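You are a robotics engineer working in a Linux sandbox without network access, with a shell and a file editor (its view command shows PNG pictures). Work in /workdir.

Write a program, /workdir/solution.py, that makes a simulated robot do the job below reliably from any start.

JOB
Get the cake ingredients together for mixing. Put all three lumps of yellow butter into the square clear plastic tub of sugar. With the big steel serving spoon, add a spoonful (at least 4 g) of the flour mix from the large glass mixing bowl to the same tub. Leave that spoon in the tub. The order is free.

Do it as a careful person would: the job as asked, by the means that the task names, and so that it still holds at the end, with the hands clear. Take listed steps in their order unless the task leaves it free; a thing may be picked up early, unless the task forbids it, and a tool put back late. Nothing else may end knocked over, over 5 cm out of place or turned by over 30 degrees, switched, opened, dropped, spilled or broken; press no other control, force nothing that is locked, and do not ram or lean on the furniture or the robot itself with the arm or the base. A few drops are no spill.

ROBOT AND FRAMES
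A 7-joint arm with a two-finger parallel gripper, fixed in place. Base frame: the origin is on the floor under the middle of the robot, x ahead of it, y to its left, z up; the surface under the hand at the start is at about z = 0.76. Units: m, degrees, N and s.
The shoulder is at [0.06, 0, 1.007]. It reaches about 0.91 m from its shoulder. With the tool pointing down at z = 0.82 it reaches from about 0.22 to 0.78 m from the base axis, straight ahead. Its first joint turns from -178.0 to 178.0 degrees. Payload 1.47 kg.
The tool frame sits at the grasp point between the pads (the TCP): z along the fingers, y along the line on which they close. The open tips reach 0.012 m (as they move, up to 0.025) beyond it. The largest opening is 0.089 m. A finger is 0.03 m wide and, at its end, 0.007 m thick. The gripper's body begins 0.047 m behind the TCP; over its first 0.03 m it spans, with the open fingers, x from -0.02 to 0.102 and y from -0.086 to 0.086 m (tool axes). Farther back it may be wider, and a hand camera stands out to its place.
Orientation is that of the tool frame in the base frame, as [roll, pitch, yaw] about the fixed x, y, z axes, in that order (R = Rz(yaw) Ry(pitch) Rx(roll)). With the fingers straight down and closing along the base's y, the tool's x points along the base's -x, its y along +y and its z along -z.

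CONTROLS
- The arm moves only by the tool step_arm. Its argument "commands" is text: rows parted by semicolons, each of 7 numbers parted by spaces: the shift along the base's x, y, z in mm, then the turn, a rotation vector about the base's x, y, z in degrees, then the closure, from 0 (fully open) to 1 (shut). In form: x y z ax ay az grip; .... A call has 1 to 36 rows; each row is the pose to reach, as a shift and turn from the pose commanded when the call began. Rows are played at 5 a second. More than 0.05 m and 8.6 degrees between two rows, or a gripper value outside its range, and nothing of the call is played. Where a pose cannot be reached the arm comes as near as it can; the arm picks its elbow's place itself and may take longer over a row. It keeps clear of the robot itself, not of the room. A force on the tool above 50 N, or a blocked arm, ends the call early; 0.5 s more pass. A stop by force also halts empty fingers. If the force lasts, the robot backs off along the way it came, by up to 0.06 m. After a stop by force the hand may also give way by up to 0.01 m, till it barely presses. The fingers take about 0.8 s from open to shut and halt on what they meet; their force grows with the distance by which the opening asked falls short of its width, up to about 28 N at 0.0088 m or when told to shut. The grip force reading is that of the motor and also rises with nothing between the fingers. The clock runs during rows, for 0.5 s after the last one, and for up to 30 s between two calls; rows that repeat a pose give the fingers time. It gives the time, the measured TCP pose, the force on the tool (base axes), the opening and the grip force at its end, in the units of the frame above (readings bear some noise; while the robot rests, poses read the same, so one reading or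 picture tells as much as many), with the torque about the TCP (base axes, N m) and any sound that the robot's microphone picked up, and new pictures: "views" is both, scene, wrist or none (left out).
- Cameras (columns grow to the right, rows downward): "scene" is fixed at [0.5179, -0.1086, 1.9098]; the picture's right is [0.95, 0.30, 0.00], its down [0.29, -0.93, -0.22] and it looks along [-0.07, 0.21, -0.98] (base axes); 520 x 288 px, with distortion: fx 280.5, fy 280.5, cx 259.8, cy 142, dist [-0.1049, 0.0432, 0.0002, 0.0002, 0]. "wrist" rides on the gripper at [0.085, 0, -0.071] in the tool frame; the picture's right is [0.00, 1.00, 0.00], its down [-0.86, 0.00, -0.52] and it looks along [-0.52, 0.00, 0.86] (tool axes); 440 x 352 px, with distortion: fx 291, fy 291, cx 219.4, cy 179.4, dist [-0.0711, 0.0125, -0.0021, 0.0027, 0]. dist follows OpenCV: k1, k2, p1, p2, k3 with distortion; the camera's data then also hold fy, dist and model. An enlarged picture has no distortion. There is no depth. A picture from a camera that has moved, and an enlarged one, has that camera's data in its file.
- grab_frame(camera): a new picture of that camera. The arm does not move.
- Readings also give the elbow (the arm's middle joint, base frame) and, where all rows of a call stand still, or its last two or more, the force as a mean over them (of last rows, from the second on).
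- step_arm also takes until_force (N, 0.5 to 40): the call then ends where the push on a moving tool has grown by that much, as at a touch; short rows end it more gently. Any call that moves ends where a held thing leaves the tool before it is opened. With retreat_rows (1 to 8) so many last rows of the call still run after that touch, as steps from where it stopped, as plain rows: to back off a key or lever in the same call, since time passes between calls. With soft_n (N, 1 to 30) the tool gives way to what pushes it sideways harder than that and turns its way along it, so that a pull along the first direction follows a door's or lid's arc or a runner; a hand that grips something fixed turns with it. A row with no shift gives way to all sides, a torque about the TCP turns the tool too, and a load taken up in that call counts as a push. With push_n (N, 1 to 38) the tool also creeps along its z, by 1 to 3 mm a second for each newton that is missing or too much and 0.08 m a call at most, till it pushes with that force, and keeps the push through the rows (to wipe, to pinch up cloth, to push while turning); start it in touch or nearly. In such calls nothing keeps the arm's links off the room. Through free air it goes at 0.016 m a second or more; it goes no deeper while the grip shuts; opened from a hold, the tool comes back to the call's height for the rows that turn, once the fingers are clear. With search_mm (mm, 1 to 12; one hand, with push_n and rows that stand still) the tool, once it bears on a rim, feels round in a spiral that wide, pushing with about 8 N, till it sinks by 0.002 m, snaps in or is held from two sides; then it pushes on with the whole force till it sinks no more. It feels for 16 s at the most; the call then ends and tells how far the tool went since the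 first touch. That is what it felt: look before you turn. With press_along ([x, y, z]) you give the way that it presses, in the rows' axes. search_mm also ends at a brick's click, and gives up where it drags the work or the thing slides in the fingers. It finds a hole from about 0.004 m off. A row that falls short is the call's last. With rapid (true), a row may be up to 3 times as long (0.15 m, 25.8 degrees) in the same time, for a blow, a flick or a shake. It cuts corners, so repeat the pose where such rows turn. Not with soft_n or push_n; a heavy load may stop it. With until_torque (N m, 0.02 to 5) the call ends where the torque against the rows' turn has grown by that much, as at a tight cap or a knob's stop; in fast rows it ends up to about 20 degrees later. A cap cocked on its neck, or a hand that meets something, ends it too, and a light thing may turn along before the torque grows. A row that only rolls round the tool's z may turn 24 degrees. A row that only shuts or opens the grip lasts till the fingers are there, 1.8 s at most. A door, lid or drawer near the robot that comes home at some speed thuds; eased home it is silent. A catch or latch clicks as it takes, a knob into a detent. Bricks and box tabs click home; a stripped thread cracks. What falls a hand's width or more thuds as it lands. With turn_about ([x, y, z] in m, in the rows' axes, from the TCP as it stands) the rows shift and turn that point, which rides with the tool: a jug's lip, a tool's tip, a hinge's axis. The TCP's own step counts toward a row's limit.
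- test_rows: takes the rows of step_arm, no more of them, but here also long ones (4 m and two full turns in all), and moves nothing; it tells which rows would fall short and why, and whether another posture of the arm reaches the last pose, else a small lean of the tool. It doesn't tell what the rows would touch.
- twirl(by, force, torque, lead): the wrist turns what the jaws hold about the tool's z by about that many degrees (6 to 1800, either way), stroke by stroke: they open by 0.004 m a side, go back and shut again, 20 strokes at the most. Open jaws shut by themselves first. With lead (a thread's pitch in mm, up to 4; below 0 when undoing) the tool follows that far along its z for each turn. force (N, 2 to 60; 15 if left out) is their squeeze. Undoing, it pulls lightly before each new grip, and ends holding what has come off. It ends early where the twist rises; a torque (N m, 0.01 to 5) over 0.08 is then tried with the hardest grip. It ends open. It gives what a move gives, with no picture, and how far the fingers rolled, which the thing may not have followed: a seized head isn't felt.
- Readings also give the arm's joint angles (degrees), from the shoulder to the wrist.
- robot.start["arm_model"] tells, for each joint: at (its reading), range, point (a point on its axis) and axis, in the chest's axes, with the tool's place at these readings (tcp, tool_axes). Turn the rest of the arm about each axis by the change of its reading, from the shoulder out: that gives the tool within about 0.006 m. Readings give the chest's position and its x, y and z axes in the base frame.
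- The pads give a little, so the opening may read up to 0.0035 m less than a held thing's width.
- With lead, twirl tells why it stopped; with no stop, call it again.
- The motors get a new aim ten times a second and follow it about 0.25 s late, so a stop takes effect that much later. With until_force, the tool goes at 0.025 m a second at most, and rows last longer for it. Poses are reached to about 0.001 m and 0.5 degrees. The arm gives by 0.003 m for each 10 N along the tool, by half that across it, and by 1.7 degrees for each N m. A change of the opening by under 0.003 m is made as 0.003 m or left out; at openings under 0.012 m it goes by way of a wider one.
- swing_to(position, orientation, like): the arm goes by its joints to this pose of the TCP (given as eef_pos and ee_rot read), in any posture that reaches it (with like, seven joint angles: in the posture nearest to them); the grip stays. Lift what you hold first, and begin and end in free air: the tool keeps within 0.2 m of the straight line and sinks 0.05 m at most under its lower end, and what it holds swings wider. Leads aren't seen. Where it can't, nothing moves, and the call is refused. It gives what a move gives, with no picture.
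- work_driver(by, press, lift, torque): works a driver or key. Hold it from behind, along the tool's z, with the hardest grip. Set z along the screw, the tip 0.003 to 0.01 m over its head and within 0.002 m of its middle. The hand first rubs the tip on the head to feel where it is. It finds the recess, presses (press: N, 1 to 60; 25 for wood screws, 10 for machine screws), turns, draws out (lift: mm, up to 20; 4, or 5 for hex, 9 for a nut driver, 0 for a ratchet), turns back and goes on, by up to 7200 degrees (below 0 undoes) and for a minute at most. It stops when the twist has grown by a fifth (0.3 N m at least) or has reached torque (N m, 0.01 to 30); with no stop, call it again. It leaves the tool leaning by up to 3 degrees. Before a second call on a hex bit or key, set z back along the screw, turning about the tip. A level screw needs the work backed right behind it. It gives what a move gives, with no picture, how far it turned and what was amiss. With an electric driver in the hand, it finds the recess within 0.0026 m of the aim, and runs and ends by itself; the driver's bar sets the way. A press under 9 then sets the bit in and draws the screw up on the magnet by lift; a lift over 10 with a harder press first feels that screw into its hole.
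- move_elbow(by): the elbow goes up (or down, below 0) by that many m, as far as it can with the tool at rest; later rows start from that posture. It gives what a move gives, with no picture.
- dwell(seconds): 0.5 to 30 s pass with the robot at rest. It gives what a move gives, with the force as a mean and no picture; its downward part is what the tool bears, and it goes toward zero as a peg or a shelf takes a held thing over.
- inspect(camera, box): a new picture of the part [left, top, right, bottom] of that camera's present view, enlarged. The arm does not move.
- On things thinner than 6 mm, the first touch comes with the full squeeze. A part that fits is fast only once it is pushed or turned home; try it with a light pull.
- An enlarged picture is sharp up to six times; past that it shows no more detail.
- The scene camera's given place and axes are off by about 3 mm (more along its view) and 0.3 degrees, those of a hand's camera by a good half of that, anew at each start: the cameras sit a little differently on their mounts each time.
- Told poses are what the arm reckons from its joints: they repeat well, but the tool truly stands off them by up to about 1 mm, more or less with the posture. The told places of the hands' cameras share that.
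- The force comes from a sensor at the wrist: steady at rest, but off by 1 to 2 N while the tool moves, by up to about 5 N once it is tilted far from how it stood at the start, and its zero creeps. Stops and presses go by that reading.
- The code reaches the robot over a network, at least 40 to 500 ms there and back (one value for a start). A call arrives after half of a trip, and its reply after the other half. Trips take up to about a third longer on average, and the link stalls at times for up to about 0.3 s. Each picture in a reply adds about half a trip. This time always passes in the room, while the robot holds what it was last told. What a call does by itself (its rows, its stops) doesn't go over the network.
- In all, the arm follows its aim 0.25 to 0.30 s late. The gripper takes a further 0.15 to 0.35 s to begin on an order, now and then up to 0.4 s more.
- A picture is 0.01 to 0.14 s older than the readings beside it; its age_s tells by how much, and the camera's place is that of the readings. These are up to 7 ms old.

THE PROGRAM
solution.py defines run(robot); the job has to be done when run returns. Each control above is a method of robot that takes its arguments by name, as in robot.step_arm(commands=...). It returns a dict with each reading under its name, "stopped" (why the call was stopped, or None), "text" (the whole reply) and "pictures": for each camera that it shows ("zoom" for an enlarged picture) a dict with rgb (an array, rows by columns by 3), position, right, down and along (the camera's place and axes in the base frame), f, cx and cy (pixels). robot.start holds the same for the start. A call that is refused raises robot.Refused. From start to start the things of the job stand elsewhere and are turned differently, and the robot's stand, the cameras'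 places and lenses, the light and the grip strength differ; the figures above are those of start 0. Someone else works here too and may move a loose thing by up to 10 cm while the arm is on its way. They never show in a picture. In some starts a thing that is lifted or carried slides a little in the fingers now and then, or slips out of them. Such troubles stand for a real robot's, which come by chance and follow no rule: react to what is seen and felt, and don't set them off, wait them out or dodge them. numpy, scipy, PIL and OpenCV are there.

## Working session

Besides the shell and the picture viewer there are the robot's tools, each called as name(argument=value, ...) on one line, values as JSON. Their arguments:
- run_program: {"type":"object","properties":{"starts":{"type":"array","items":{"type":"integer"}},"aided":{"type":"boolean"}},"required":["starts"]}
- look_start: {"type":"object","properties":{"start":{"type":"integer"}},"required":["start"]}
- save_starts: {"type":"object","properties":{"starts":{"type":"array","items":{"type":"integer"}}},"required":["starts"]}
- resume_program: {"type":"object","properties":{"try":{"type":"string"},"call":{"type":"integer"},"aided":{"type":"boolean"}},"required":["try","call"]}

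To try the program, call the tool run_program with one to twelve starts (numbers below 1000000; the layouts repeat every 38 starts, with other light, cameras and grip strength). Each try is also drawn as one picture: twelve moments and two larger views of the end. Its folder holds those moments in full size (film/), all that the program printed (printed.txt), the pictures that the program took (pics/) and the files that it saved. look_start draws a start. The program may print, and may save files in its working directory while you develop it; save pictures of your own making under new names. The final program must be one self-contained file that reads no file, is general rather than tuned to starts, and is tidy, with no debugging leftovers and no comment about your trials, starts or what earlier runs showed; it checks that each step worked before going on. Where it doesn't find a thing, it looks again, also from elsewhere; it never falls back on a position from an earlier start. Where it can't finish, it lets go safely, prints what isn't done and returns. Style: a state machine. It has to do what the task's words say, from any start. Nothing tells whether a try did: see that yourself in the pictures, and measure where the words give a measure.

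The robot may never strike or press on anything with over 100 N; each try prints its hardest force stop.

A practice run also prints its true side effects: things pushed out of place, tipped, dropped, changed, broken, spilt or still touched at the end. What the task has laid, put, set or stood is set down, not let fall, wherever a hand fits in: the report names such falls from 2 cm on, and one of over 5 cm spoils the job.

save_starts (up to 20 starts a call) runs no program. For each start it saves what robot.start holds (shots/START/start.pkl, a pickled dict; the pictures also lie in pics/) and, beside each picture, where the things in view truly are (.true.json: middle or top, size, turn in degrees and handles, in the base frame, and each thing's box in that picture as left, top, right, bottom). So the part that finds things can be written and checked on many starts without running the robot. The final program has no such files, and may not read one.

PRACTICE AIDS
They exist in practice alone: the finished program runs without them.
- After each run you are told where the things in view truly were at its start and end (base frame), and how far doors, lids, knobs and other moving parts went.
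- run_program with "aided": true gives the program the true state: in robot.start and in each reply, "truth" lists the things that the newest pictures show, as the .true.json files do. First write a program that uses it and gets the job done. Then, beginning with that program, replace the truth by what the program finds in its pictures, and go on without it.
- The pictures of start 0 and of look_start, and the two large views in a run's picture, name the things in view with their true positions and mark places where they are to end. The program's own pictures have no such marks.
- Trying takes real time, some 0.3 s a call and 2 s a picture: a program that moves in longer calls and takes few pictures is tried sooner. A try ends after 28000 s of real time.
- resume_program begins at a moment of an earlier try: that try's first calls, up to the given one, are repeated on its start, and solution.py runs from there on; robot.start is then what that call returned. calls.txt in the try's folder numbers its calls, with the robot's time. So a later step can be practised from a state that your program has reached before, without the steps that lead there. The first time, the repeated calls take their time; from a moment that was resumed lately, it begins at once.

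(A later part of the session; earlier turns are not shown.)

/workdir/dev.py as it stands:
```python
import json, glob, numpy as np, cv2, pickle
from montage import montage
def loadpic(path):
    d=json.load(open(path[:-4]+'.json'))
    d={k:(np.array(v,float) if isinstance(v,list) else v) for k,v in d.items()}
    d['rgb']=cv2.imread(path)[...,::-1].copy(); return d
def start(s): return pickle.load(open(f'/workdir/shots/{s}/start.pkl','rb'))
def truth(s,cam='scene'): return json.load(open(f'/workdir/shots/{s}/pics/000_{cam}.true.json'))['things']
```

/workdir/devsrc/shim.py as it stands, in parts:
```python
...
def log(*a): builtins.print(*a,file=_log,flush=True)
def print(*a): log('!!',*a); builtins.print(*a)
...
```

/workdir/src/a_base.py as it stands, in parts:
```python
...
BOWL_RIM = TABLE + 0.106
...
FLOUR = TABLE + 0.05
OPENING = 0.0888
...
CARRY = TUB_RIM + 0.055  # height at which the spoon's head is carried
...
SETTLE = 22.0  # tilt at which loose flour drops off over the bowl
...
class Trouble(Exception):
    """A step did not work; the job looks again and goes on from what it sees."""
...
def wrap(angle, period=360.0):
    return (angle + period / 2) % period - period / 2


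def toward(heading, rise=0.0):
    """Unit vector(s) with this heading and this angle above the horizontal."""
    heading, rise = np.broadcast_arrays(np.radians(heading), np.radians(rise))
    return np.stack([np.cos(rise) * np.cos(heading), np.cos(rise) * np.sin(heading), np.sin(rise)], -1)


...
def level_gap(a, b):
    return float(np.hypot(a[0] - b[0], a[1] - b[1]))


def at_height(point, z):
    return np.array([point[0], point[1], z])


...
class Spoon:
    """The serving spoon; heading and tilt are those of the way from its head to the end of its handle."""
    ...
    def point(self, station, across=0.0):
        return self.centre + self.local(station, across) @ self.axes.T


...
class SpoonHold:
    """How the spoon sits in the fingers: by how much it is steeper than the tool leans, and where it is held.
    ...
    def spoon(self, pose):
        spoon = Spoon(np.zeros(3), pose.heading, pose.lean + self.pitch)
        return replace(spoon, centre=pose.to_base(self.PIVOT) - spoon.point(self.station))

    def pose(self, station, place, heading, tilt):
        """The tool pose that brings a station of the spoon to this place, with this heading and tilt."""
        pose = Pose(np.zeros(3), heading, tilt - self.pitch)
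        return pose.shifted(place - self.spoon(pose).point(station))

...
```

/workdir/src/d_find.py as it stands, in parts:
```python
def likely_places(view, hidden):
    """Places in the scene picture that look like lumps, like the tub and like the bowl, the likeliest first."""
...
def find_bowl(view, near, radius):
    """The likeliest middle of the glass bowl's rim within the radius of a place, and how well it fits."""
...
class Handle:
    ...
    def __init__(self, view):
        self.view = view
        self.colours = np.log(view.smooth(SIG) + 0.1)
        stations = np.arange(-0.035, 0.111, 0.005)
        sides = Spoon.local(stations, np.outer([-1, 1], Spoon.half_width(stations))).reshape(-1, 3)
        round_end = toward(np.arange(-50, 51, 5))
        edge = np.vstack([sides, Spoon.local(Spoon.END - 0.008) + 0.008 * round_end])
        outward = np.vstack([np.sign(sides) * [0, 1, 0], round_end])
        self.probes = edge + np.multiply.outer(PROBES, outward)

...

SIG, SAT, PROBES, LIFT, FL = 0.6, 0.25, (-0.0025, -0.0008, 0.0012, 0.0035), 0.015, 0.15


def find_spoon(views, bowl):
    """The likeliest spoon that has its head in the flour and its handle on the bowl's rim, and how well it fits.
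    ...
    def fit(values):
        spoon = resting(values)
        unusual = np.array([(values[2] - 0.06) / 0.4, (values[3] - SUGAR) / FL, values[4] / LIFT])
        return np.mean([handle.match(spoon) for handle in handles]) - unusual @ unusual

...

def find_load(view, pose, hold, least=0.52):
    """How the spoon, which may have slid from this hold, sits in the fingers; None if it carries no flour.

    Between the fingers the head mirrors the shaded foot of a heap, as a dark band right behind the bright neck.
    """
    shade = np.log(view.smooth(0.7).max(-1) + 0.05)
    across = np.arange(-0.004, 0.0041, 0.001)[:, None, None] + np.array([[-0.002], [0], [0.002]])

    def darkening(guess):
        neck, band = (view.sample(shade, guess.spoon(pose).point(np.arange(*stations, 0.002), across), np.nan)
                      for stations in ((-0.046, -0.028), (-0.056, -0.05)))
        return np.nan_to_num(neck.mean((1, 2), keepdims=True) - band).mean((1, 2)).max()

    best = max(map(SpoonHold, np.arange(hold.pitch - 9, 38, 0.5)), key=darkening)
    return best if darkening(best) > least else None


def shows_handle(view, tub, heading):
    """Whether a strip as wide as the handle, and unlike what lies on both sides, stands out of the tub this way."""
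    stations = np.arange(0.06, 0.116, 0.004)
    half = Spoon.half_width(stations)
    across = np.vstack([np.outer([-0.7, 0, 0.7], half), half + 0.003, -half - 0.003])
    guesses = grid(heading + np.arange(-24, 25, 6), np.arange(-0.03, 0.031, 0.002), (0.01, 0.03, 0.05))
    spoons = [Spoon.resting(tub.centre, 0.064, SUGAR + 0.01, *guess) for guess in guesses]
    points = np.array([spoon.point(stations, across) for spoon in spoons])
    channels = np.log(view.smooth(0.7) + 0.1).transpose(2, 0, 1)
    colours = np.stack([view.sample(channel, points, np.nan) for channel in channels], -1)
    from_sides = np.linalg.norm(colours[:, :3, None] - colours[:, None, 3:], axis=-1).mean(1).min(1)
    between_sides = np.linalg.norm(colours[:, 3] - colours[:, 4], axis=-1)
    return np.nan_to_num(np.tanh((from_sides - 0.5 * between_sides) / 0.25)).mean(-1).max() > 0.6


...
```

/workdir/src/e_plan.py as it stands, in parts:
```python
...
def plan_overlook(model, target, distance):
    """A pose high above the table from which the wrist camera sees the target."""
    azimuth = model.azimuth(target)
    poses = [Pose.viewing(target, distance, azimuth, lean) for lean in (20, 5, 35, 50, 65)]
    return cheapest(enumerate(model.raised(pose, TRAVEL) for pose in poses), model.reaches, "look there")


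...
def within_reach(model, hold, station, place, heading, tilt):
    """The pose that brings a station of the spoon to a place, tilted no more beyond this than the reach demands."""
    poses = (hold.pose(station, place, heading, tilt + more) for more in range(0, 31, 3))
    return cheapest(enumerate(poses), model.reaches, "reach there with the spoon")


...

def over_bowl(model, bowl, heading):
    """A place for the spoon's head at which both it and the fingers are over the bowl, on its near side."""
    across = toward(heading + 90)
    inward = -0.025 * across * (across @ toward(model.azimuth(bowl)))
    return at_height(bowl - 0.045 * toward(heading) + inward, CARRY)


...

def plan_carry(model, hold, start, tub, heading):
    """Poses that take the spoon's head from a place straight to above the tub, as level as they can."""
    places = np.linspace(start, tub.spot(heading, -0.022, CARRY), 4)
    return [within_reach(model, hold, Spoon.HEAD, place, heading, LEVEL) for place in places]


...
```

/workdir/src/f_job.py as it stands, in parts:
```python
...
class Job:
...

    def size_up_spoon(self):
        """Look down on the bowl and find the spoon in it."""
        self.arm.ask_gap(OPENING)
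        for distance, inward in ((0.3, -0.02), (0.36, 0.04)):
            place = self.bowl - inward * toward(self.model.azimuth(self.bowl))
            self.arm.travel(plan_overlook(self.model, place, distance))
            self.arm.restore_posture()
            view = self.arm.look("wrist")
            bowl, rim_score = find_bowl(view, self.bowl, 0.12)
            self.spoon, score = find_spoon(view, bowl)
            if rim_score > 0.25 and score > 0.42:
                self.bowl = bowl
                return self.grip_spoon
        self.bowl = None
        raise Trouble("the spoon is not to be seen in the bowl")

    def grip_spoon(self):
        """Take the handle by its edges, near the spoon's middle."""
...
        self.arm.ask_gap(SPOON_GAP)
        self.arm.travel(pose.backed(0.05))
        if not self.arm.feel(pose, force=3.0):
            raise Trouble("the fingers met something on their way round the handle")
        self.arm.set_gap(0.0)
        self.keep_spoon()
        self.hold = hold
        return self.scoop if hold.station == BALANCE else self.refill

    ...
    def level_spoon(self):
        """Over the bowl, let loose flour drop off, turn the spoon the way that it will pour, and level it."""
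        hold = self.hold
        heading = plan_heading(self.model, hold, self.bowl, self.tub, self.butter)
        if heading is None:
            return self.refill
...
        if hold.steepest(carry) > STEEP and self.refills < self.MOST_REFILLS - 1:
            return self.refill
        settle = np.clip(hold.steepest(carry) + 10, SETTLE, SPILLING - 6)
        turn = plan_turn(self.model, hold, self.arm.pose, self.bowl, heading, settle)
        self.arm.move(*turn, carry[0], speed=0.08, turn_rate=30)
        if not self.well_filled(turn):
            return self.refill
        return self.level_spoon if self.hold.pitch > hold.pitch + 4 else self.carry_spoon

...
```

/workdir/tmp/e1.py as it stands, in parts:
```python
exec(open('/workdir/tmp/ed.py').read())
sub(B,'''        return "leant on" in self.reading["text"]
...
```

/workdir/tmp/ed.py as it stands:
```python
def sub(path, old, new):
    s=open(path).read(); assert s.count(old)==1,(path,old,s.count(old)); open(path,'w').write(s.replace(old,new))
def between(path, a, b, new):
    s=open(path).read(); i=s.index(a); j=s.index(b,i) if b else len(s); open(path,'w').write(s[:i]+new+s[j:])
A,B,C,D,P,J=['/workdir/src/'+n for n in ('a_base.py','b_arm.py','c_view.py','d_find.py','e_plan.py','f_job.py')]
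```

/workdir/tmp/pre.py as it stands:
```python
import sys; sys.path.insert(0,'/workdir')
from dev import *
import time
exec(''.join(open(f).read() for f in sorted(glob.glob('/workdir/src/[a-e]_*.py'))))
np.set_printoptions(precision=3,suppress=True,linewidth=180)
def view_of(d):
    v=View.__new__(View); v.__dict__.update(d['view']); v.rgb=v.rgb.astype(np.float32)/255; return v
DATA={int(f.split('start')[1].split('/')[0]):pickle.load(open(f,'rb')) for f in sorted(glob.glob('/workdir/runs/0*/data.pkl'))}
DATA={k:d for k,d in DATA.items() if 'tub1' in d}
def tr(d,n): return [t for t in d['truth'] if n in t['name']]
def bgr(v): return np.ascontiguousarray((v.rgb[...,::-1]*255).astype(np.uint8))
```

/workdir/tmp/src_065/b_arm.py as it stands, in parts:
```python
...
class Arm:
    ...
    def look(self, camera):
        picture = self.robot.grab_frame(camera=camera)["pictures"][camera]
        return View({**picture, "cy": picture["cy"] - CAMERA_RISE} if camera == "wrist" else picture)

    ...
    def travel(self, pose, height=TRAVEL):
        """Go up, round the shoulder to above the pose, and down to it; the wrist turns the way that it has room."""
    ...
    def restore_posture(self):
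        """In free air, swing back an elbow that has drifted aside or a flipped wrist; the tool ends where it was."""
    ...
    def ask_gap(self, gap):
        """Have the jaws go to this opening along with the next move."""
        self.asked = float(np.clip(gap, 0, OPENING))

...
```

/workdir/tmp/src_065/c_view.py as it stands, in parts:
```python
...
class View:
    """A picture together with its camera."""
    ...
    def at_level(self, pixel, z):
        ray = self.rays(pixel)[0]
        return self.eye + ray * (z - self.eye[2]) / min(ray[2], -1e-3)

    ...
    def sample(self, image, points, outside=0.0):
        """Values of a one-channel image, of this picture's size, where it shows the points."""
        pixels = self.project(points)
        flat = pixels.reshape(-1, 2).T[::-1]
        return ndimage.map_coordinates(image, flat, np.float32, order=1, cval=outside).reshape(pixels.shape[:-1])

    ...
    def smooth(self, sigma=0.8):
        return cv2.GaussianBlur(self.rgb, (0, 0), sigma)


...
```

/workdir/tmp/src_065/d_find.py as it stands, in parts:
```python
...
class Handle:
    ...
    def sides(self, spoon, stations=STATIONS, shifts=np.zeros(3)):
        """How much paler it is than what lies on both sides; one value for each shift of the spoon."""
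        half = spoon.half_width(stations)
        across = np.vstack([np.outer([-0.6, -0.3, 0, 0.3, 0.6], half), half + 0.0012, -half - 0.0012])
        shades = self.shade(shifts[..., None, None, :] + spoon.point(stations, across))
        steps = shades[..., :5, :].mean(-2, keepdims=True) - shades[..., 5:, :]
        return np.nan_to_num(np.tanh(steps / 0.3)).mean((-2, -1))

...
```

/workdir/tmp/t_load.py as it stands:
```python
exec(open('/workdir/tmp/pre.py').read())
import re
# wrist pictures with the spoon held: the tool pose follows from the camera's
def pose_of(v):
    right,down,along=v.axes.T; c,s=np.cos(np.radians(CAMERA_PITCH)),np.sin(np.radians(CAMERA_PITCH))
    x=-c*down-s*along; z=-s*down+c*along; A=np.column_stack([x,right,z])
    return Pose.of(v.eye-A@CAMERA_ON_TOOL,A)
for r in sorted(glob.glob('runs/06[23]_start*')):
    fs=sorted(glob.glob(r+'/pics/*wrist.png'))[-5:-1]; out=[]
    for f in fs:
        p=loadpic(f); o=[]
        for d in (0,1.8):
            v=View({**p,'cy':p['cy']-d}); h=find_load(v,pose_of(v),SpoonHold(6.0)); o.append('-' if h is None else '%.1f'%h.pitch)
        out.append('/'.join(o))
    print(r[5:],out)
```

```bash
cd /workdir && python - <<'E'
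exec(open('tmp/ed.py').read())
sub(D,"SIG, SAT, PROBES, LIFT, FL = 0.6, 0.25, (-0.0025, -0.0008, 0.0012, 0.0035), 0.015, 0.15\n\n\n","")
sub(D,"view.smooth(SIG)","view.smooth(0.6)")
sub(D,"np.multiply.outer(PROBES, outward)","np.multiply.outer((-0.0025, -0.0008, 0.0012, 0.0035), outward)")
sub(D,"/ SAT)","/ 0.28)")
sub(D,"/ FL, values[4] / LIFT]","/ 0.15, values[4] / 0.015]")
between(D,'def find_load','def shows_handle','''def find_load(view, pose, hold, least=0.52):
    """How the spoon, which may have slid from this hold, sits in the fingers; None if it carries no flour.

    Between the fingers the head mirrors the shaded foot of a heap, as a dark band that has the bright neck on one
    side and the pale heap on the other.
    """
    shade = np.log(view.smooth(0.7).max(-1) + 0.05)
    across = np.arange(-0.004, 0.0041, 0.001)[:, None, None] + np.array([[-0.002], [0], [0.002]])

    def darkening(guess):
        neck, band, heap = (
            view.sample(shade, guess.spoon(pose).point(np.arange(*stations, 0.002), across), np.nan).mean((1, 2))
            for stations in ((-0.046, -0.028), (-0.056, -0.05), (-0.08, -0.072)))
        return np.where(heap - band > 0.2, neck - band, 0).max()

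    best = max(map(SpoonHold, np.arange(hold.pitch - 9, 38, 0.5)), key=darkening)
    return best if darkening(best) > least else None


''')
between(P,'def over_bowl','def plan_carry','''def over_bowl(model, bowl, heading, z=CARRY):
    """A place for the spoon's head at which both it and the fingers are over the bowl, on its near side."""
    across = toward(heading + 90)
    inward = -0.025 * across * (across @ toward(model.azimuth(bowl)))
    return at_height(bowl - 0.045 * toward(heading) + inward, z)


def plan_turn(model, hold, pose, bowl, heading, tilt=SETTLE, z=CARRY):
    """Poses that bring the spoon's head to this height over the bowl and turn the spoon to this heading."""
    azimuth = model.azimuth(bowl)
    first, last = (azimuth + wrap(one - azimuth) for one in (pose.heading, heading))
    return [within_reach(model, hold, Spoon.HEAD, over_bowl(model, bowl, one, z), one, tilt)
            for one in np.linspace(first, last, int(abs(last - first) / 20) + 2)]


''')
sub(J,"self.bowl, heading, settle)","self.bowl, heading, settle, BOWL_RIM + 0.01)")
sub(J,'''"""Over the bowl, let loose flour drop off, turn the spoon the way that it will pour, and level it."""''',
      '''"""Low over the bowl, let loose flour drop off and turn the spoon the way that it will pour; then level it."""''')
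between(J,'    def size_up_spoon','    def grip_spoon','''    def size_up_spoon(self):
        """Look down on the bowl, and then on the spoon's handle from both sides."""
        self.arm.ask_gap(OPENING)
        for distance, inward in ((0.34, 0.0), (0.38, 0.04)):
            place = self.bowl - inward * toward(self.model.azimuth(self.bowl))
            self.arm.travel(plan_overlook(self.model, place, distance))
            self.arm.restore_posture()
            views = [self.arm.look("wrist")]
            bowl, score = find_bowl(views[0], self.bowl, 0.12)
            if score < 0.25:
                continue
            rough, _ = find_spoon(views, bowl)
            for side in (-0.04, 0.04):
                self.arm.travel(plan_overlook(self.model, rough.point(0.04, side), distance - 0.04))
                views.append(self.arm.look("wrist"))
            self.spoon, score = find_spoon(views, bowl)
            if score > 0.3:
                self.bowl = bowl
                return self.grip_spoon
        self.bowl = None
        raise Trouble("the spoon is not to be seen in the bowl")

''')
E
grep -n 'find_spoon' src/*.py; cat > tmp/t_heap2.py <<'E'
exec(open('/workdir/tmp/t_load.py').read().split('for r in')[0])
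old={}; exec(''.join(open(f).read() for f in sorted(glob.glob('tmp/src_065/[a-e]_*.py'))),old)
n=0
for r in sorted(glob.glob('runs/05[479]_start*')+glob.glob('runs/06[1-5]_start*')):
    if r[5:] in ('065_start276','061_start234'): continue
    for k,f in enumerate(sorted(glob.glob(r+'/pics/*wrist.png'))[-5:-1]):
        p=loadpic(f); v=View({**p,'cy':p['cy']-1.8}); l=0.38 if k==2 else 0.52
        a=old['find_load'](v,pose_of(v),old['SpoonHold'](6.0),l); b=find_load(v,pose_of(v),SpoonHold(6.0),l); n+=1
        if (a is None)!=(b is None) or (a and abs(a.pitch-b.pitch)>1) or (k==3)!=(b is None): print(f,k,a and a.pitch,b and b.pitch)
print(n)
E
python tmp/t_heap2.py
```

```text
src/d_find.py:193:def find_spoon(views, bowl):
src/f_job.py:90:            if score + find_spoon(near, bowl)[1] > 0.9:
src/f_job.py:238:            rough, _ = find_spoon(views, bowl)
src/f_job.py:242:            self.spoon, score = find_spoon(views, bowl)
runs/054_start205/pics/161_wrist.png 2 -0.5 1.0
runs/063_start256/pics/222_wrist.png 1 None None
runs/065_start283/pics/269_wrist.png 0 1.5 None
runs/065_start283/pics/272_wrist.png 1 -0.5 None
runs/065_start283/pics/274_wrist.png 2 -3.0 None
352
```

```bash
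cd /workdir && cat > tmp/t_bowl.py <<'E'
exec(open('/workdir/tmp/pre.py').read())
from multiprocessing import Pool
old={}; exec(''.join(open(f).read() for f in sorted(glob.glob('tmp/src_065/[a-e]_*.py'))),old)
def one(r):
    k=int(r.split('start')[1])%38; T=truth(k); b=[x for x in T if 'glass mixing' in x['name']]
    if not b: return []
    b=np.array(b[0]['centre']); out=[]
    fs=sorted(glob.glob(r+'/pics/*_zoom.png'))[:5]
    sc=View(loadpic(sorted(glob.glob(r+'/pics/*_scene.png'))[1])); places=likely_places(sc,lambda p:False)[2]
    for f in fs:
        v=View(loadpic(f)); mid=v.at_level(v.size/2,FLOUR)
        half=np.linalg.norm(v.at_level([0,v.size[1]/2],FLOUR)-mid)
        if not places or half<0.165: continue
        place=min(places,key=lambda p:level_gap(p,mid))
        if level_gap(place,mid)>0.06: continue
        bowl,s=find_bowl(v,place,0.06)
        out.append((f,level_gap(bowl,b)<0.02,len(places),s,old['find_spoon'](v,bowl)[1],find_spoon([v],bowl)[1]))
        if out[-1][1]: break
    # false candidates, in the plain scene picture enlarged by interpolation
    return out
if __name__=='__main__':
    runs=sorted(glob.glob('runs/05[479]_start*')+glob.glob('runs/06[1-5]_start*'))
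    with Pool(2) as p: R=sum(p.map(one,runs),[])
    good=np.array([r[2:] for r in R if r[1]]); print(len(runs),len(good)); print(np.percentile(good,[0,5,50,95,100],axis=0).round(2)); print((good[:,1]+good[:,3]).min())
    for r in R:
        if not r[1]: print(r[0],np.round(r[2:],2))
E
time python tmp/t_bowl.py
```

```text
90 89
[[ 1.    0.62  0.4   0.4 ]
 [ 2.    0.73  0.5   0.43]
 [ 6.    0.93  0.7   0.51]
 [12.    0.98  0.8   0.57]
 [13.    0.99  0.83  0.58]]
1.1170681244626959
runs/054_start198/pics/005_zoom.png [5.   0.27 0.1  0.22]
runs/054_start199/pics/003_zoom.png [9.   0.21 0.35 0.3 ]
runs/054_start203/pics/005_zoom.png [4.   0.19 0.32 0.36]
runs/054_start205/pics/006_zoom.png [2.   0.19 0.1  0.26]
runs/054_start206/pics/005_zoom.png [10.    0.22  0.16  0.19]
runs/054_start207/pics/005_zoom.png [12.    0.19  0.14  0.26]
runs/054_start208/pics/005_zoom.png [10.    0.18  0.19  0.31]
runs/054_start209/pics/005_zoom.png [6.   0.25 0.19 0.24]
runs/057_start210/pics/005_zoom.png [5.   0.22 0.16 0.31]
runs/057_start211/pics/005_zoom.png [7.   0.24 0.3  0.35]
runs/057_start212/pics/004_zoom.png [8.   0.23 0.28 0.32]
runs/057_start213/pics/004_zoom.png [4.   0.27 0.26 0.36]
runs/057_start214/pics/005_zoom.png [6.   0.31 0.26 0.28]
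runs/057_start215/pics/005_zoom.png [5.   0.23 0.18 0.3 ]
runs/057_start218/pics/004_zoom.png [4.   0.21 0.27 0.28]
runs/057_start219/pics/005_zoom.png [9.   0.2  0.36 0.27]
runs/057_start220/pics/005_zoom.png [5.   0.21 0.22 0.25]
runs/057_start221/pics/005_zoom.png [4.   0.22 0.29 0.32]
runs/059_start222/pics/004_zoom.png [11.    0.27  0.13  0.33]
runs/059_start223/pics/004_zoom.png [3.   0.19 0.33 0.29]
runs/059_start225/pics/005_zoom.png [13.    0.24  0.16  0.24]
runs/059_start226/pics/005_zoom.png [11.    0.2   0.16  0.23]
runs/059_start227/pics/005_zoom.png [13.    0.29  0.31  0.35]
runs/059_start229/pics/005_zoom.png [11.    0.2   0.27  0.35]
runs/059_start231/pics/004_zoom.png [9.   0.22 0.22 0.36]
runs/059_start232/pics/006_zoom.png [12.    0.21  0.14  0.28]
runs/061_start234/pics/003_zoom.png [4.   0.23 0.13 0.27]
runs/061_start235/pics/006_zoom.png [4.   0.21 0.17 0.27]
runs/061_start236/pics/005_zoom.png [8.   0.26 0.14 0.31]
runs/061_start237/pics/006_zoom.png [13.    0.21  0.22  0.32]
runs/061_start238/pics/005_zoom.png [8.   0.21 0.26 0.33]
runs/061_start239/pics/005_zoom.png [5.   0.27 0.22 0.35]
runs/061_start241/pics/005_zoom.png [5.   0.23 0.36 0.4 ]
runs/061_start242/pics/004_zoom.png [6.   0.24 0.26 0.29]
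runs/061_start243/pics/005_zoom.png [11.    0.18  0.3   0.43]
runs/061_start244/pics/005_zoom.png [10.    0.22  0.42  0.39]
runs/061_start245/pics/005_zoom.png [5.   0.21 0.17 0.28]
runs/062_start234/pics/003_zoom.png [4.   0.23 0.13 0.27]
runs/062_start246/pics/005_zoom.png [6.   0.2  0.19 0.25]
runs/062_start248/pics/006_zoom.png [7.   0.18 0.19 0.26]
runs/062_start272/pics/006_zoom.png [5.   0.23 0.22 0.37]
runs/063_start250/pics/006_zoom.png [10.    0.16  0.48  0.39]
runs/063_start251/pics/005_zoom.png [3.   0.22 0.14 0.25]
runs/063_start252/pics/006_zoom.png [4.   0.27 0.27 0.33]
runs/063_start253/pics/004_zoom.png [7.   0.21 0.27 0.31]
runs/063_start255/pics/004_zoom.png [4.   0.24 0.27 0.29]
runs/063_start257/pics/005_zoom.png [4.   0.21 0.13 0.26]
runs/063_start258/pics/005_zoom.png [10.    0.28  0.4   0.31]
runs/063_start259/pics/004_zoom.png [4.   0.26 0.24 0.31]
runs/063_start261/pics/006_zoom.png [3.   0.19 0.32 0.36]
runs/064_start263/pics/004_zoom.png [10.    0.16  0.3   0.22]
runs/064_start264/pics/005_zoom.png [6.   0.23 0.13 0.28]
runs/064_start265/pics/005_zoom.png [6.   0.26 0.18 0.3 ]
runs/064_start266/pics/005_zoom.png [5.   0.19 0.22 0.33]
runs/064_start267/pics/005_zoom.png [11.    0.19  0.24  0.33]
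runs/064_start268/pics/005_zoom.png [11.    0.18  0.25  0.26]
runs/064_start269/pics/005_zoom.png [4.   0.2  0.24 0.3 ]
runs/064_start270/pics/005_zoom.png [6.   0.24 0.24 0.23]
runs/064_start271/pics/004_zoom.png [6.   0.25 0.23 0.26]
runs/064_start273/pics/004_zoom.png [3.   0.19 0.13 0.25]
runs/064_start310/pics/005_zoom.png [6.   0.22 0.23 0.37]
runs/065_start274/pics/004_zoom.png [12.    0.23  0.29  0.29]
runs/065_start276/pics/006_zoom.png [3.   0.2  0.17 0.28]
runs/065_start277/pics/005_zoom.png [5.   0.27 0.35 0.37]
runs/065_start279/pics/005_zoom.png [4.   0.16 0.39 0.36]
runs/065_start280/pics/004_zoom.png [9.   0.23 0.19 0.31]
runs/065_start281/pics/005_zoom.png [6.   0.22 0.23 0.32]
runs/065_start282/pics/003_zoom.png [12.    0.18  0.42  0.3 ]
runs/065_start283/pics/005_zoom.png [8.   0.27 0.46 0.34]
runs/065_start284/pics/003_zoom.png [8.   0.28 0.2  0.3 ]
real	5m55.514s
user	11m0.749s
sys	0m6.509s
```

```bash
cd /workdir; ls; cat build.sh; wc -l src/*.py; cat src/f_job.py
```

```text
__pycache__
build.sh
dev.py
devsrc
exp1.py
exp2.py
exp3.py
exp4.py
exp5.py
exp6.py
lib.py
log.txt
montage.py
pics
runs
shots
solution.py
src
start0
tmp
#!/bin/bash
# build.sh [dev files...]: core pieces, then any dev pieces
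cd /workdir
cat src/*.py "$@" | python3 -c "import sys; print(sys.stdin.read().rstrip())" > solution.py
python3 -m py_compile solution.py && wc -l solution.py
  334 src/a_base.py
  260 src/b_arm.py
  156 src/c_view.py
  313 src/d_find.py
  237 src/e_plan.py
  425 src/f_job.py
 1725 total
# ---------------------------------------------------------------- the job


class Job:
    """The state machine. Each state is a method that does one step, checks it and returns the next state."""

    MOST_TROUBLES = 16
    MOST_MISSES = 6  # at one place of a lump
    MOST_REFILLS = 3

    def __init__(self, robot):
        self.robot = robot
        self.arm = Arm(robot)
        self.model = self.arm.model
        self.scene = View(robot.start["pictures"]["scene"])
        self.work = self.model.azimuth(self.scene.at_level(self.scene.size / 2, TABLE))
        self.tub = self.bowl = self.spoon = self.lump = self.target = self.grip = None
        self.held = None  # points on the lump in the fingers, in tool axes
        self.hold = None  # how the spoon sits in the fingers
        self.butter = np.zeros((0, 3))
        self.missed = []  # places where a lump could not be taken, once for each time
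        self.blocked = []  # poses round a lump that the hand did not get to
        self.troubles = self.refills = self.lumps_in = self.lumps_lost = 0
        self.slipped = False  # a lump has left the fingers, and it may have fallen into the tub
        self.fallen_in = 0  # lumps that seem to have done so; they count only once the table is seen to be clear
        self.spoon_left = False  # the spoon was let go of within the tub
        self.flour_in = self.spoon_in = False

    def run(self):
        state = self.survey
        while state:
            try:
                state = state()
            except (Trouble, self.robot.Refused) as trouble:
                print(f"{state.__name__}: {trouble}")
                self.troubles += 1
                if self.troubles < self.MOST_TROUBLES:
                    state = self.recover
                else:
                    state = self.give_up if self.troubles == self.MOST_TROUBLES else None
        self.report()

    def report(self):
        undone = [f"{LUMPS - self.lumps_in} of the lumps of butter"] * (self.lumps_in < LUMPS)
        undone += ["a spoonful of flour"] * (not self.flour_in) + ["the spoon"] * (not self.spoon_in)
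        if undone:
            print(f"Not done. Not known to be in the tub: {', '.join(undone)}.")
        else:
            print("Done: the butter, a spoonful of flour and the spoon are in the tub.")

    # -------- looking round

    @property
    def wants_lump(self):
        return self.held is None and self.hold is None and self.lumps_in + self.lumps_lost < LUMPS

    def misses(self, place):
        return sum(level_gap(place, other) < 0.03 for other in self.missed)

    def park(self, side):
        """Take the hand so far round from the work, out of the scene camera's way."""
        azimuth = float(np.clip(self.work + side * (1 if self.work > -30 else -1), -130, 110))
        place = at_height(self.model.shoulder + 0.42 * toward(azimuth), TABLE + 0.34)
        self.arm.travel(Pose(place, azimuth, 10))
        self.arm.restore_posture()

    def take_stock(self, camera):
        """Note where a new picture shows the tub, the bowl and the next lump; returns the next state, if known."""
        view = self.arm.look(camera)
        if camera == "scene":
            self.scene = view
        lumps, tubs, bowls = likely_places(
            view, lambda place: camera == "scene" and self.model.hidden(self.arm.angles, view.eye, place))

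        def closer(places, radius):
            views = (self.arm.enlarge(camera, view, place, radius) if camera == "scene" else view for place in places)
            return ((place, near) for place, near in zip(places, views) if near is not None)

        if self.tub:
            tubs = [self.tub.centre] + [place for place in tubs if level_gap(place, self.tub.centre) < 0.16]
        for place, near in closer(tubs[:7], 0.15):
            if (tub := find_tub(near, place, 0.11)) and is_hollow(near, tub):
                butter = butter_in(near, tub)
                if self.slipped and len(butter) > len(self.butter) + 18:
                    self.fallen_in += 1
                self.tub, self.butter, self.slipped = tub, butter, False
                break
        for place, near in closer(bowls[:7] if self.bowl is None else [], 0.18):
            bowl, score = find_bowl(near, place, 0.06)
            if score + find_spoon(near, bowl)[1] > 0.9:
                self.bowl = bowl
                break
        lumps = [place for place in lumps if self.wants_lump and self.target is None
                 and self.misses(place) < self.MOST_MISSES
                 and (self.tub is None or self.tub.outside_wall(place) > 0.015)]
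        for place, near in closer(sorted(lumps[:5], key=self.misses), 0.07):
            if any(level_gap(one.centre, place) < 0.03 for one in find_lumps(near)):
                self.target = place
                break
        return self.next_step()

    def next_step(self):
        if self.tub is None:
            return None
        if self.held is not None:
            return self.carry_lump
        if self.wants_lump:
            return None if self.target is None else self.size_up_lump
        if self.spoon_left:
            return self.check
        return None if self.bowl is None else self.size_up_spoon

    def survey(self):
        """With the arm aside, look over the table with the scene camera."""
        self.target = None
        self.park(-80)
        return self.take_stock("scene") or self.search

    def search(self):
        """Look again with the arm on the other side, then with the wrist camera behind the tub and all round."""
        self.park(80)
        if state := self.take_stock("scene"):
            return state
        places = [self.tub.spot(bearing(self.tub.centre - self.scene.eye), 0.1, TABLE)] if self.tub else []
        for radius, turns in ((0.72, (60, 30, 0, -30, -60)), (0.42, (-50, 0, 50))):
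            places += [at_height(self.model.shoulder + radius * toward(self.work + turn), TABLE) for turn in turns]
        if self.held is None:
            self.arm.ask_gap(OPENING)
        for place in places:
            self.arm.travel(plan_overlook(self.model, place, 0.45))
            if state := self.take_stock("wrist"):
                return state
        if self.tub and self.wants_lump:
            print("search: no more butter that can be taken is to be seen on the table")
            self.lumps_in = min(self.lumps_in + self.fallen_in, LUMPS)
            self.lumps_lost = LUMPS - self.lumps_in
            return self.survey
        print(f"search: the {'bowl with the spoon' if self.tub else 'tub'} is not to be seen")
        return self.give_up

    # -------- the butter

    def size_up_lump(self):
        """Look at the lump and at what stands round it, after a miss from another side, and choose the grip."""
        azimuth = self.model.azimuth(self.target)
        aside = (0.0, 0.08, -0.08)[self.misses(self.target) % 3] * toward(azimuth + 90)
        above = plan_overlook(self.model, self.target + aside, 0.37)
        roomy = azimuth + (190 if level_gap(self.target, self.model.shoulder) > 0.4 else 10)
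        self.arm.travel(above.shifted(0.035 * toward(roomy)))
        self.arm.restore_posture()
        views = [self.arm.look_past_fingers()]
        for pose in (above.shifted(0.035 * toward(roomy - 90)), above):
            self.arm.move(pose)
            views.append(self.arm.look_past_fingers())
        self.tub = find_tub(views[-1], self.tub.centre, 0.02) or self.tub
        near = [one for one in find_lumps(views[-1])
                if level_gap(one.centre, self.target) < 0.13 and self.tub.outside_wall(one.centre) > 0.01]
        if not near:
            raise Trouble("no lump lies where one was expected")
        self.lump = min(near, key=lambda one: level_gap(one.centre, self.target)).lump()
        self.target = self.lump.centre
        self.grip = plan_lump_grip(self.model, self.lump, [self.scene, views[-1]], find_relief(views, self.lump),
                                   self.tub, self.bowl, self.blocked)
        return self.grip_lump

    def lump_is_gone(self):
        """Look for the lump from close by, unless it has been found at this same place again and again."""
        return self.misses(self.lump.centre) < 2 and shows_lump_gone(self.arm.look("wrist"), self.lump)

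    def grip_lump(self):
        """Lower the open jaws round the lump, seeing that it is still there, and close them gently."""
        grip = self.grip
        self.arm.ask_gap(grip.width + JAW_ROOM)
        self.blocked.append(grip.pose)
        way = [*self.model.ascent(grip.entry, TRAVEL)[::-1], grip.entry]
        self.arm.travel(way[0])
        for leg in (way[1:], [grip.pose]):
            free = self.arm.feel(*leg, force=3.0) and not self.arm.leant
            if not free or self.lump_is_gone():
                self.arm.move(*(pose for pose in way[::-1] if pose.p[2] > self.arm.pose.p[2]), speed=0.08)
                raise Trouble("the lump is no longer where it was seen" if free else "something was in the hand's way")
        self.blocked.pop()
        self.arm.close_gently(grip.width + 0.007)
        self.held = grip.pose.to_tool(self.lump.surface())
        self.arm.move(grip.pose.shifted(0.008 * UP), speed=0.03)
        self.keep_lump()
        self.arm.move(grip.entry, speed=0.08)
        return self.carry_lump

    def keep_lump(self):
        """Make sure that the lump is still in the fingers, and take up any slack."""
        if self.arm.squeeze < EMPTY:
            raise Trouble("the lump has left the fingers")
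        if self.arm.squeeze < SLACK:
            self.arm.set_gap(self.arm.asked - Arm.LEAST_STEP)

    def release_pose(self, headings):
        spoon_heading = plan_heading(self.model, SpoonHold(8.0), self.bowl, self.tub, self.butter)
        return plan_release(self.model, self.tub, headings, self.held, self.arm.gap, self.butter, spoon_heading)

    def carry_lump(self):
        """Bring the lump over the tub and find the tub from close by."""
        self.keep_lump()
        self.arm.travel(self.model.raised(self.release_pose(self.tub.corners()), HOVER))
        self.keep_lump()
        self.tub = find_tub(self.arm.look("wrist"), self.tub.centre, 0.12)
        return self.release_lump if self.tub else self.survey

    def release_lump(self):
        """Lower the lump into the tub as far as the hand fits, let go, and see that it lies there."""
        release = self.release_pose([self.tub.corner_near(self.arm.pose.heading)])
        above = replace(release, p=at_height(release.p, TUB_RIM + 0.05))
        self.arm.travel(above, TUB_RIM + 0.06)
        self.arm.feel(release, force=2.5)
        if self.arm.pose.to_base(self.held)[:, 2].min() > TUB_RIM - 0.012:
            raise Trouble("the lump met something before it was in the tub")
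        self.arm.set_gap(self.arm.gap + RELEASE_ROOM)
        self.held = None
        self.arm.move(above, self.model.raised(above, HOVER), speed=0.08)
        if not len(butter_in(self.arm.look("wrist"), self.tub)):
            raise Trouble("no butter shows in the tub")
        self.lumps_in += 1
        return self.survey

    # -------- the flour and the spoon

    def size_up_spoon(self):
        """Look down on the bowl, and then on the spoon's handle from both sides."""
        self.arm.ask_gap(OPENING)
        for distance, inward in ((0.34, 0.0), (0.38, 0.04)):
            place = self.bowl - inward * toward(self.model.azimuth(self.bowl))
            self.arm.travel(plan_overlook(self.model, place, distance))
            self.arm.restore_posture()
            views = [self.arm.look("wrist")]
            bowl, score = find_bowl(views[0], self.bowl, 0.12)
            if score < 0.25:
                continue
            rough, _ = find_spoon(views, bowl)
            for side in (-0.04, 0.04):
                self.arm.travel(plan_overlook(self.model, rough.point(0.04, side), distance - 0.04))
                views.append(self.arm.look("wrist"))
            self.spoon, score = find_spoon(views, bowl)
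            if score > 0.3:
                self.bowl = bowl
                return self.grip_spoon
        self.bowl = None
        raise Trouble("the spoon is not to be seen in the bowl")

    def grip_spoon(self):
        """Take the handle by its edges, near the spoon's middle."""
        hold, pose = plan_spoon_grip(self.model, self.spoon, self.bowl)
        self.arm.ask_gap(SPOON_GAP)
        self.arm.travel(pose.backed(0.05))
        if not self.arm.feel(pose, force=3.0):
            raise Trouble("the fingers met something on their way round the handle")
        self.arm.set_gap(0.0)
        self.keep_spoon()
        self.hold = hold
        return self.scoop if hold.station == BALANCE else self.refill

    def keep_spoon(self):
        if not 0.004 < self.arm.gap < 0.018:
            raise Trouble("the handle is not in the fingers")

    def shows_flour(self, view, **strictness):
        """Whether a wrist picture shows flour on the spoon; if so, note how the spoon sits in the fingers now."""
        self.keep_spoon()
        hold = find_load(view, Pose.of(*self.arm.measured()), self.hold, **strictness)
        self.hold = hold or self.hold
        return hold is not None

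    def well_filled(self, poses):
        """Whether there is flour on the spoon, and it has not been tilted too far in these poses."""
        return self.shows_flour(self.arm.look("wrist")) and self.hold.steepest(poses) < SPILLING

    def scoop(self):
        """Draw the buried head up through the flour, so that it comes out heaped."""
        dig = plan_dig(self.model, self.hold, self.arm.pose)
        self.arm.move(*dig, speed=0.025, turn_rate=12)
        return self.level_spoon if self.well_filled(dig[-1:]) else self.refill

    def level_spoon(self):
        """Low over the bowl, let loose flour drop off and turn the spoon the way that it will pour; then level it."""
        hold = self.hold
        heading = plan_heading(self.model, hold, self.bowl, self.tub, self.butter)
        if heading is None:
            return self.refill
        carry = plan_carry(self.model, hold, over_bowl(self.model, self.bowl, heading), self.tub, heading)
        if hold.steepest(carry) > STEEP and self.refills < self.MOST_REFILLS - 1:
            return self.refill
        settle = np.clip(hold.steepest(carry) + 10, SETTLE, SPILLING - 6)
        turn = plan_turn(self.model, hold, self.arm.pose, self.bowl, heading, settle, BOWL_RIM + 0.01)
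        self.arm.move(*turn, carry[0], speed=0.08, turn_rate=30)
        if not self.well_filled(turn):
            return self.refill
        return self.level_spoon if self.hold.pitch > hold.pitch + 4 else self.carry_spoon

    def carry_spoon(self):
        """Carry the spoon straight to the tub, and look at both from there."""
        spoon = self.hold.spoon(self.arm.pose)
        self.arm.move(*plan_carry(self.model, self.hold, spoon.point(Spoon.HEAD), self.tub, spoon.heading), speed=0.1)
        view = self.arm.look("wrist")
        if not self.shows_flour(view, least=0.38):
            raise Trouble("the flour is no longer on the spoon")
        outline = self.hold.outline()
        screens = (finger_points(self.arm.gap), outline[outline[:, 0] > 0])
        tub = find_tub(view, self.tub.centre, 0.12, [self.arm.pose.to_base(points) for points in screens])
        if tub is None:
            raise Trouble("the tub is not under the spoon")
        self.tub = tub
        return self.pour

    def pour(self):
        """Tip the flour off within the tub, and once more if it clings."""
        spoon = self.hold.spoon(self.arm.pose)
        heading = self.tub.corner_near(spoon.heading)
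        above = plan_carry(self.model, self.hold, spoon.point(Spoon.HEAD), self.tub, heading)[-1]
        tipping = plan_pour(self.model, self.hold, self.tub, heading)
        for poses, turn_rate in (([above, *tipping], 18), (tipping[-2:], 40)):
            self.arm.move(*poses, speed=0.04, turn_rate=turn_rate)
            self.arm.rest(1.0)
            self.keep_spoon()
            self.flour_in = find_load(self.arm.look("wrist"), self.arm.pose, self.hold) is None
            if self.flour_in:
                break
        return self.leave_spoon

    @property
    def head_in_tub(self):
        return self.tub.outside_wall(self.hold.spoon(self.arm.pose).point(Spoon.HEAD)) < 0

    def let_go_of_spoon(self):
        self.arm.set_gap(SPOON_GAP)
        self.spoon_left = self.head_in_tub
        self.spoon, self.hold = self.hold.spoon(self.arm.pose), None
        self.arm.move(self.arm.pose.backed(0.03).shifted(0.02 * UP), speed=0.06)
        self.arm.rise(0.09)

    def put_spoon_back(self, heading):
        """Push the spoon deep into the flour, with its handle this way, and lean it on the bowl's rim."""
        *above, deep, leaning = plan_plunge(self.model, self.hold, self.bowl, heading)
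        turn = plan_turn(self.model, self.hold, self.arm.pose, self.bowl, heading)
        self.arm.move(*turn, *above, speed=0.08, turn_rate=30)
        if not self.arm.feel(deep, force=4.0):
            self.arm.rise(0.01)
            self.arm.feel(replace(leaning, p=at_height(leaning.p, self.arm.pose.p[2] - 0.01)), force=4.0)
        self.arm.feel(leaning, force=4.0)
        self.let_go_of_spoon()

    def refill(self):
        """Stand the spoon in a fresh part of the flour, to take it anew."""
        self.refills += 1
        if self.refills > self.MOST_REFILLS:
            print("refill: no spoonful of flour could be brought to the tub")
            return self.give_up
        azimuth = self.model.azimuth(self.bowl)
        away = -np.sign(wrap(bearing(self.tub.centre - self.bowl) - azimuth))
        self.put_spoon_back(azimuth + away * (80 if self.refills % 2 else 10))
        return self.size_up_spoon

    def leave_spoon(self):
        """Stand the spoon's tip on what is in the tub, lean the handle toward the rim and let go."""
        rest = plan_spoon_rest(self.model, self.tub, self.hold, self.arm.pose.heading)
        self.arm.move(rest.shifted(0.065 * UP), speed=0.04, turn_rate=18)
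        self.arm.feel(rest, force=1.5)
        self.arm.feel(plan_spoon_lean(self.tub, self.hold, self.arm.pose), force=1.5)
        self.let_go_of_spoon()
        return self.check

    def check(self):
        """With the hand clear, see that the spoon has stayed in the tub."""
        self.arm.ask_gap(OPENING)
        for distance, sideways in ((0.32, 0.0), (0.36, 0.06), (0.36, -0.06)):
            place = self.tub.spot(self.model.azimuth(self.tub.centre) + 90, sideways, TUB_RIM)
            self.arm.travel(plan_overlook(self.model, place, distance))
            self.spoon_in = shows_handle(self.arm.look("wrist"), self.tub, self.spoon.heading)
            if self.spoon_in:
                break
        return None

    # -------- when a step has failed

    def recover(self):
        """Go on from what the fingers hold now."""
        self.arm.rest(1.0)
        if self.hold is not None and self.arm.gap > 0.004:
            if self.flour_in:
                return self.leave_spoon
            if self.hold.spoon(self.arm.pose).point(Spoon.TIP)[2] < TUB_RIM + 0.01:
                self.arm.rise(0.07)
            self.arm.move(*plan_turn(self.model, self.hold, self.arm.pose, self.bowl, self.arm.pose.heading), speed=0.1)
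            self.take_stock("scene")
            return self.level_spoon
        if self.hold is not None and self.head_in_tub:
            self.let_go_of_spoon()
            return self.check
        if self.held is not None and self.arm.squeeze > EMPTY:
            return self.carry_lump if self.tub else self.survey
        if self.target is not None:
            self.missed.append(self.target)
        self.slipped = self.held is not None
        self.held = self.hold = None
        self.arm.set_gap(max(self.arm.gap + RELEASE_ROOM, SPOON_GAP))
        if self.arm.pose.p[2] < HOVER:
            self.arm.rise(0.07)
        return self.survey

    def give_up(self):
        """Put back whatever is held, and take the hand clear."""
        if self.held is not None:
            self.arm.travel(self.grip.entry)
            self.arm.feel(self.grip.pose, force=2.5)
        elif self.hold is not None:
            self.put_spoon_back(self.model.azimuth(self.bowl))
        self.arm.set_gap(max(self.arm.gap + RELEASE_ROOM, SPOON_GAP))
        self.held = self.hold = None
        self.arm.rise(0.07)
        self.park(-80)
        return None


def run(robot):
    Job(robot).run()
```

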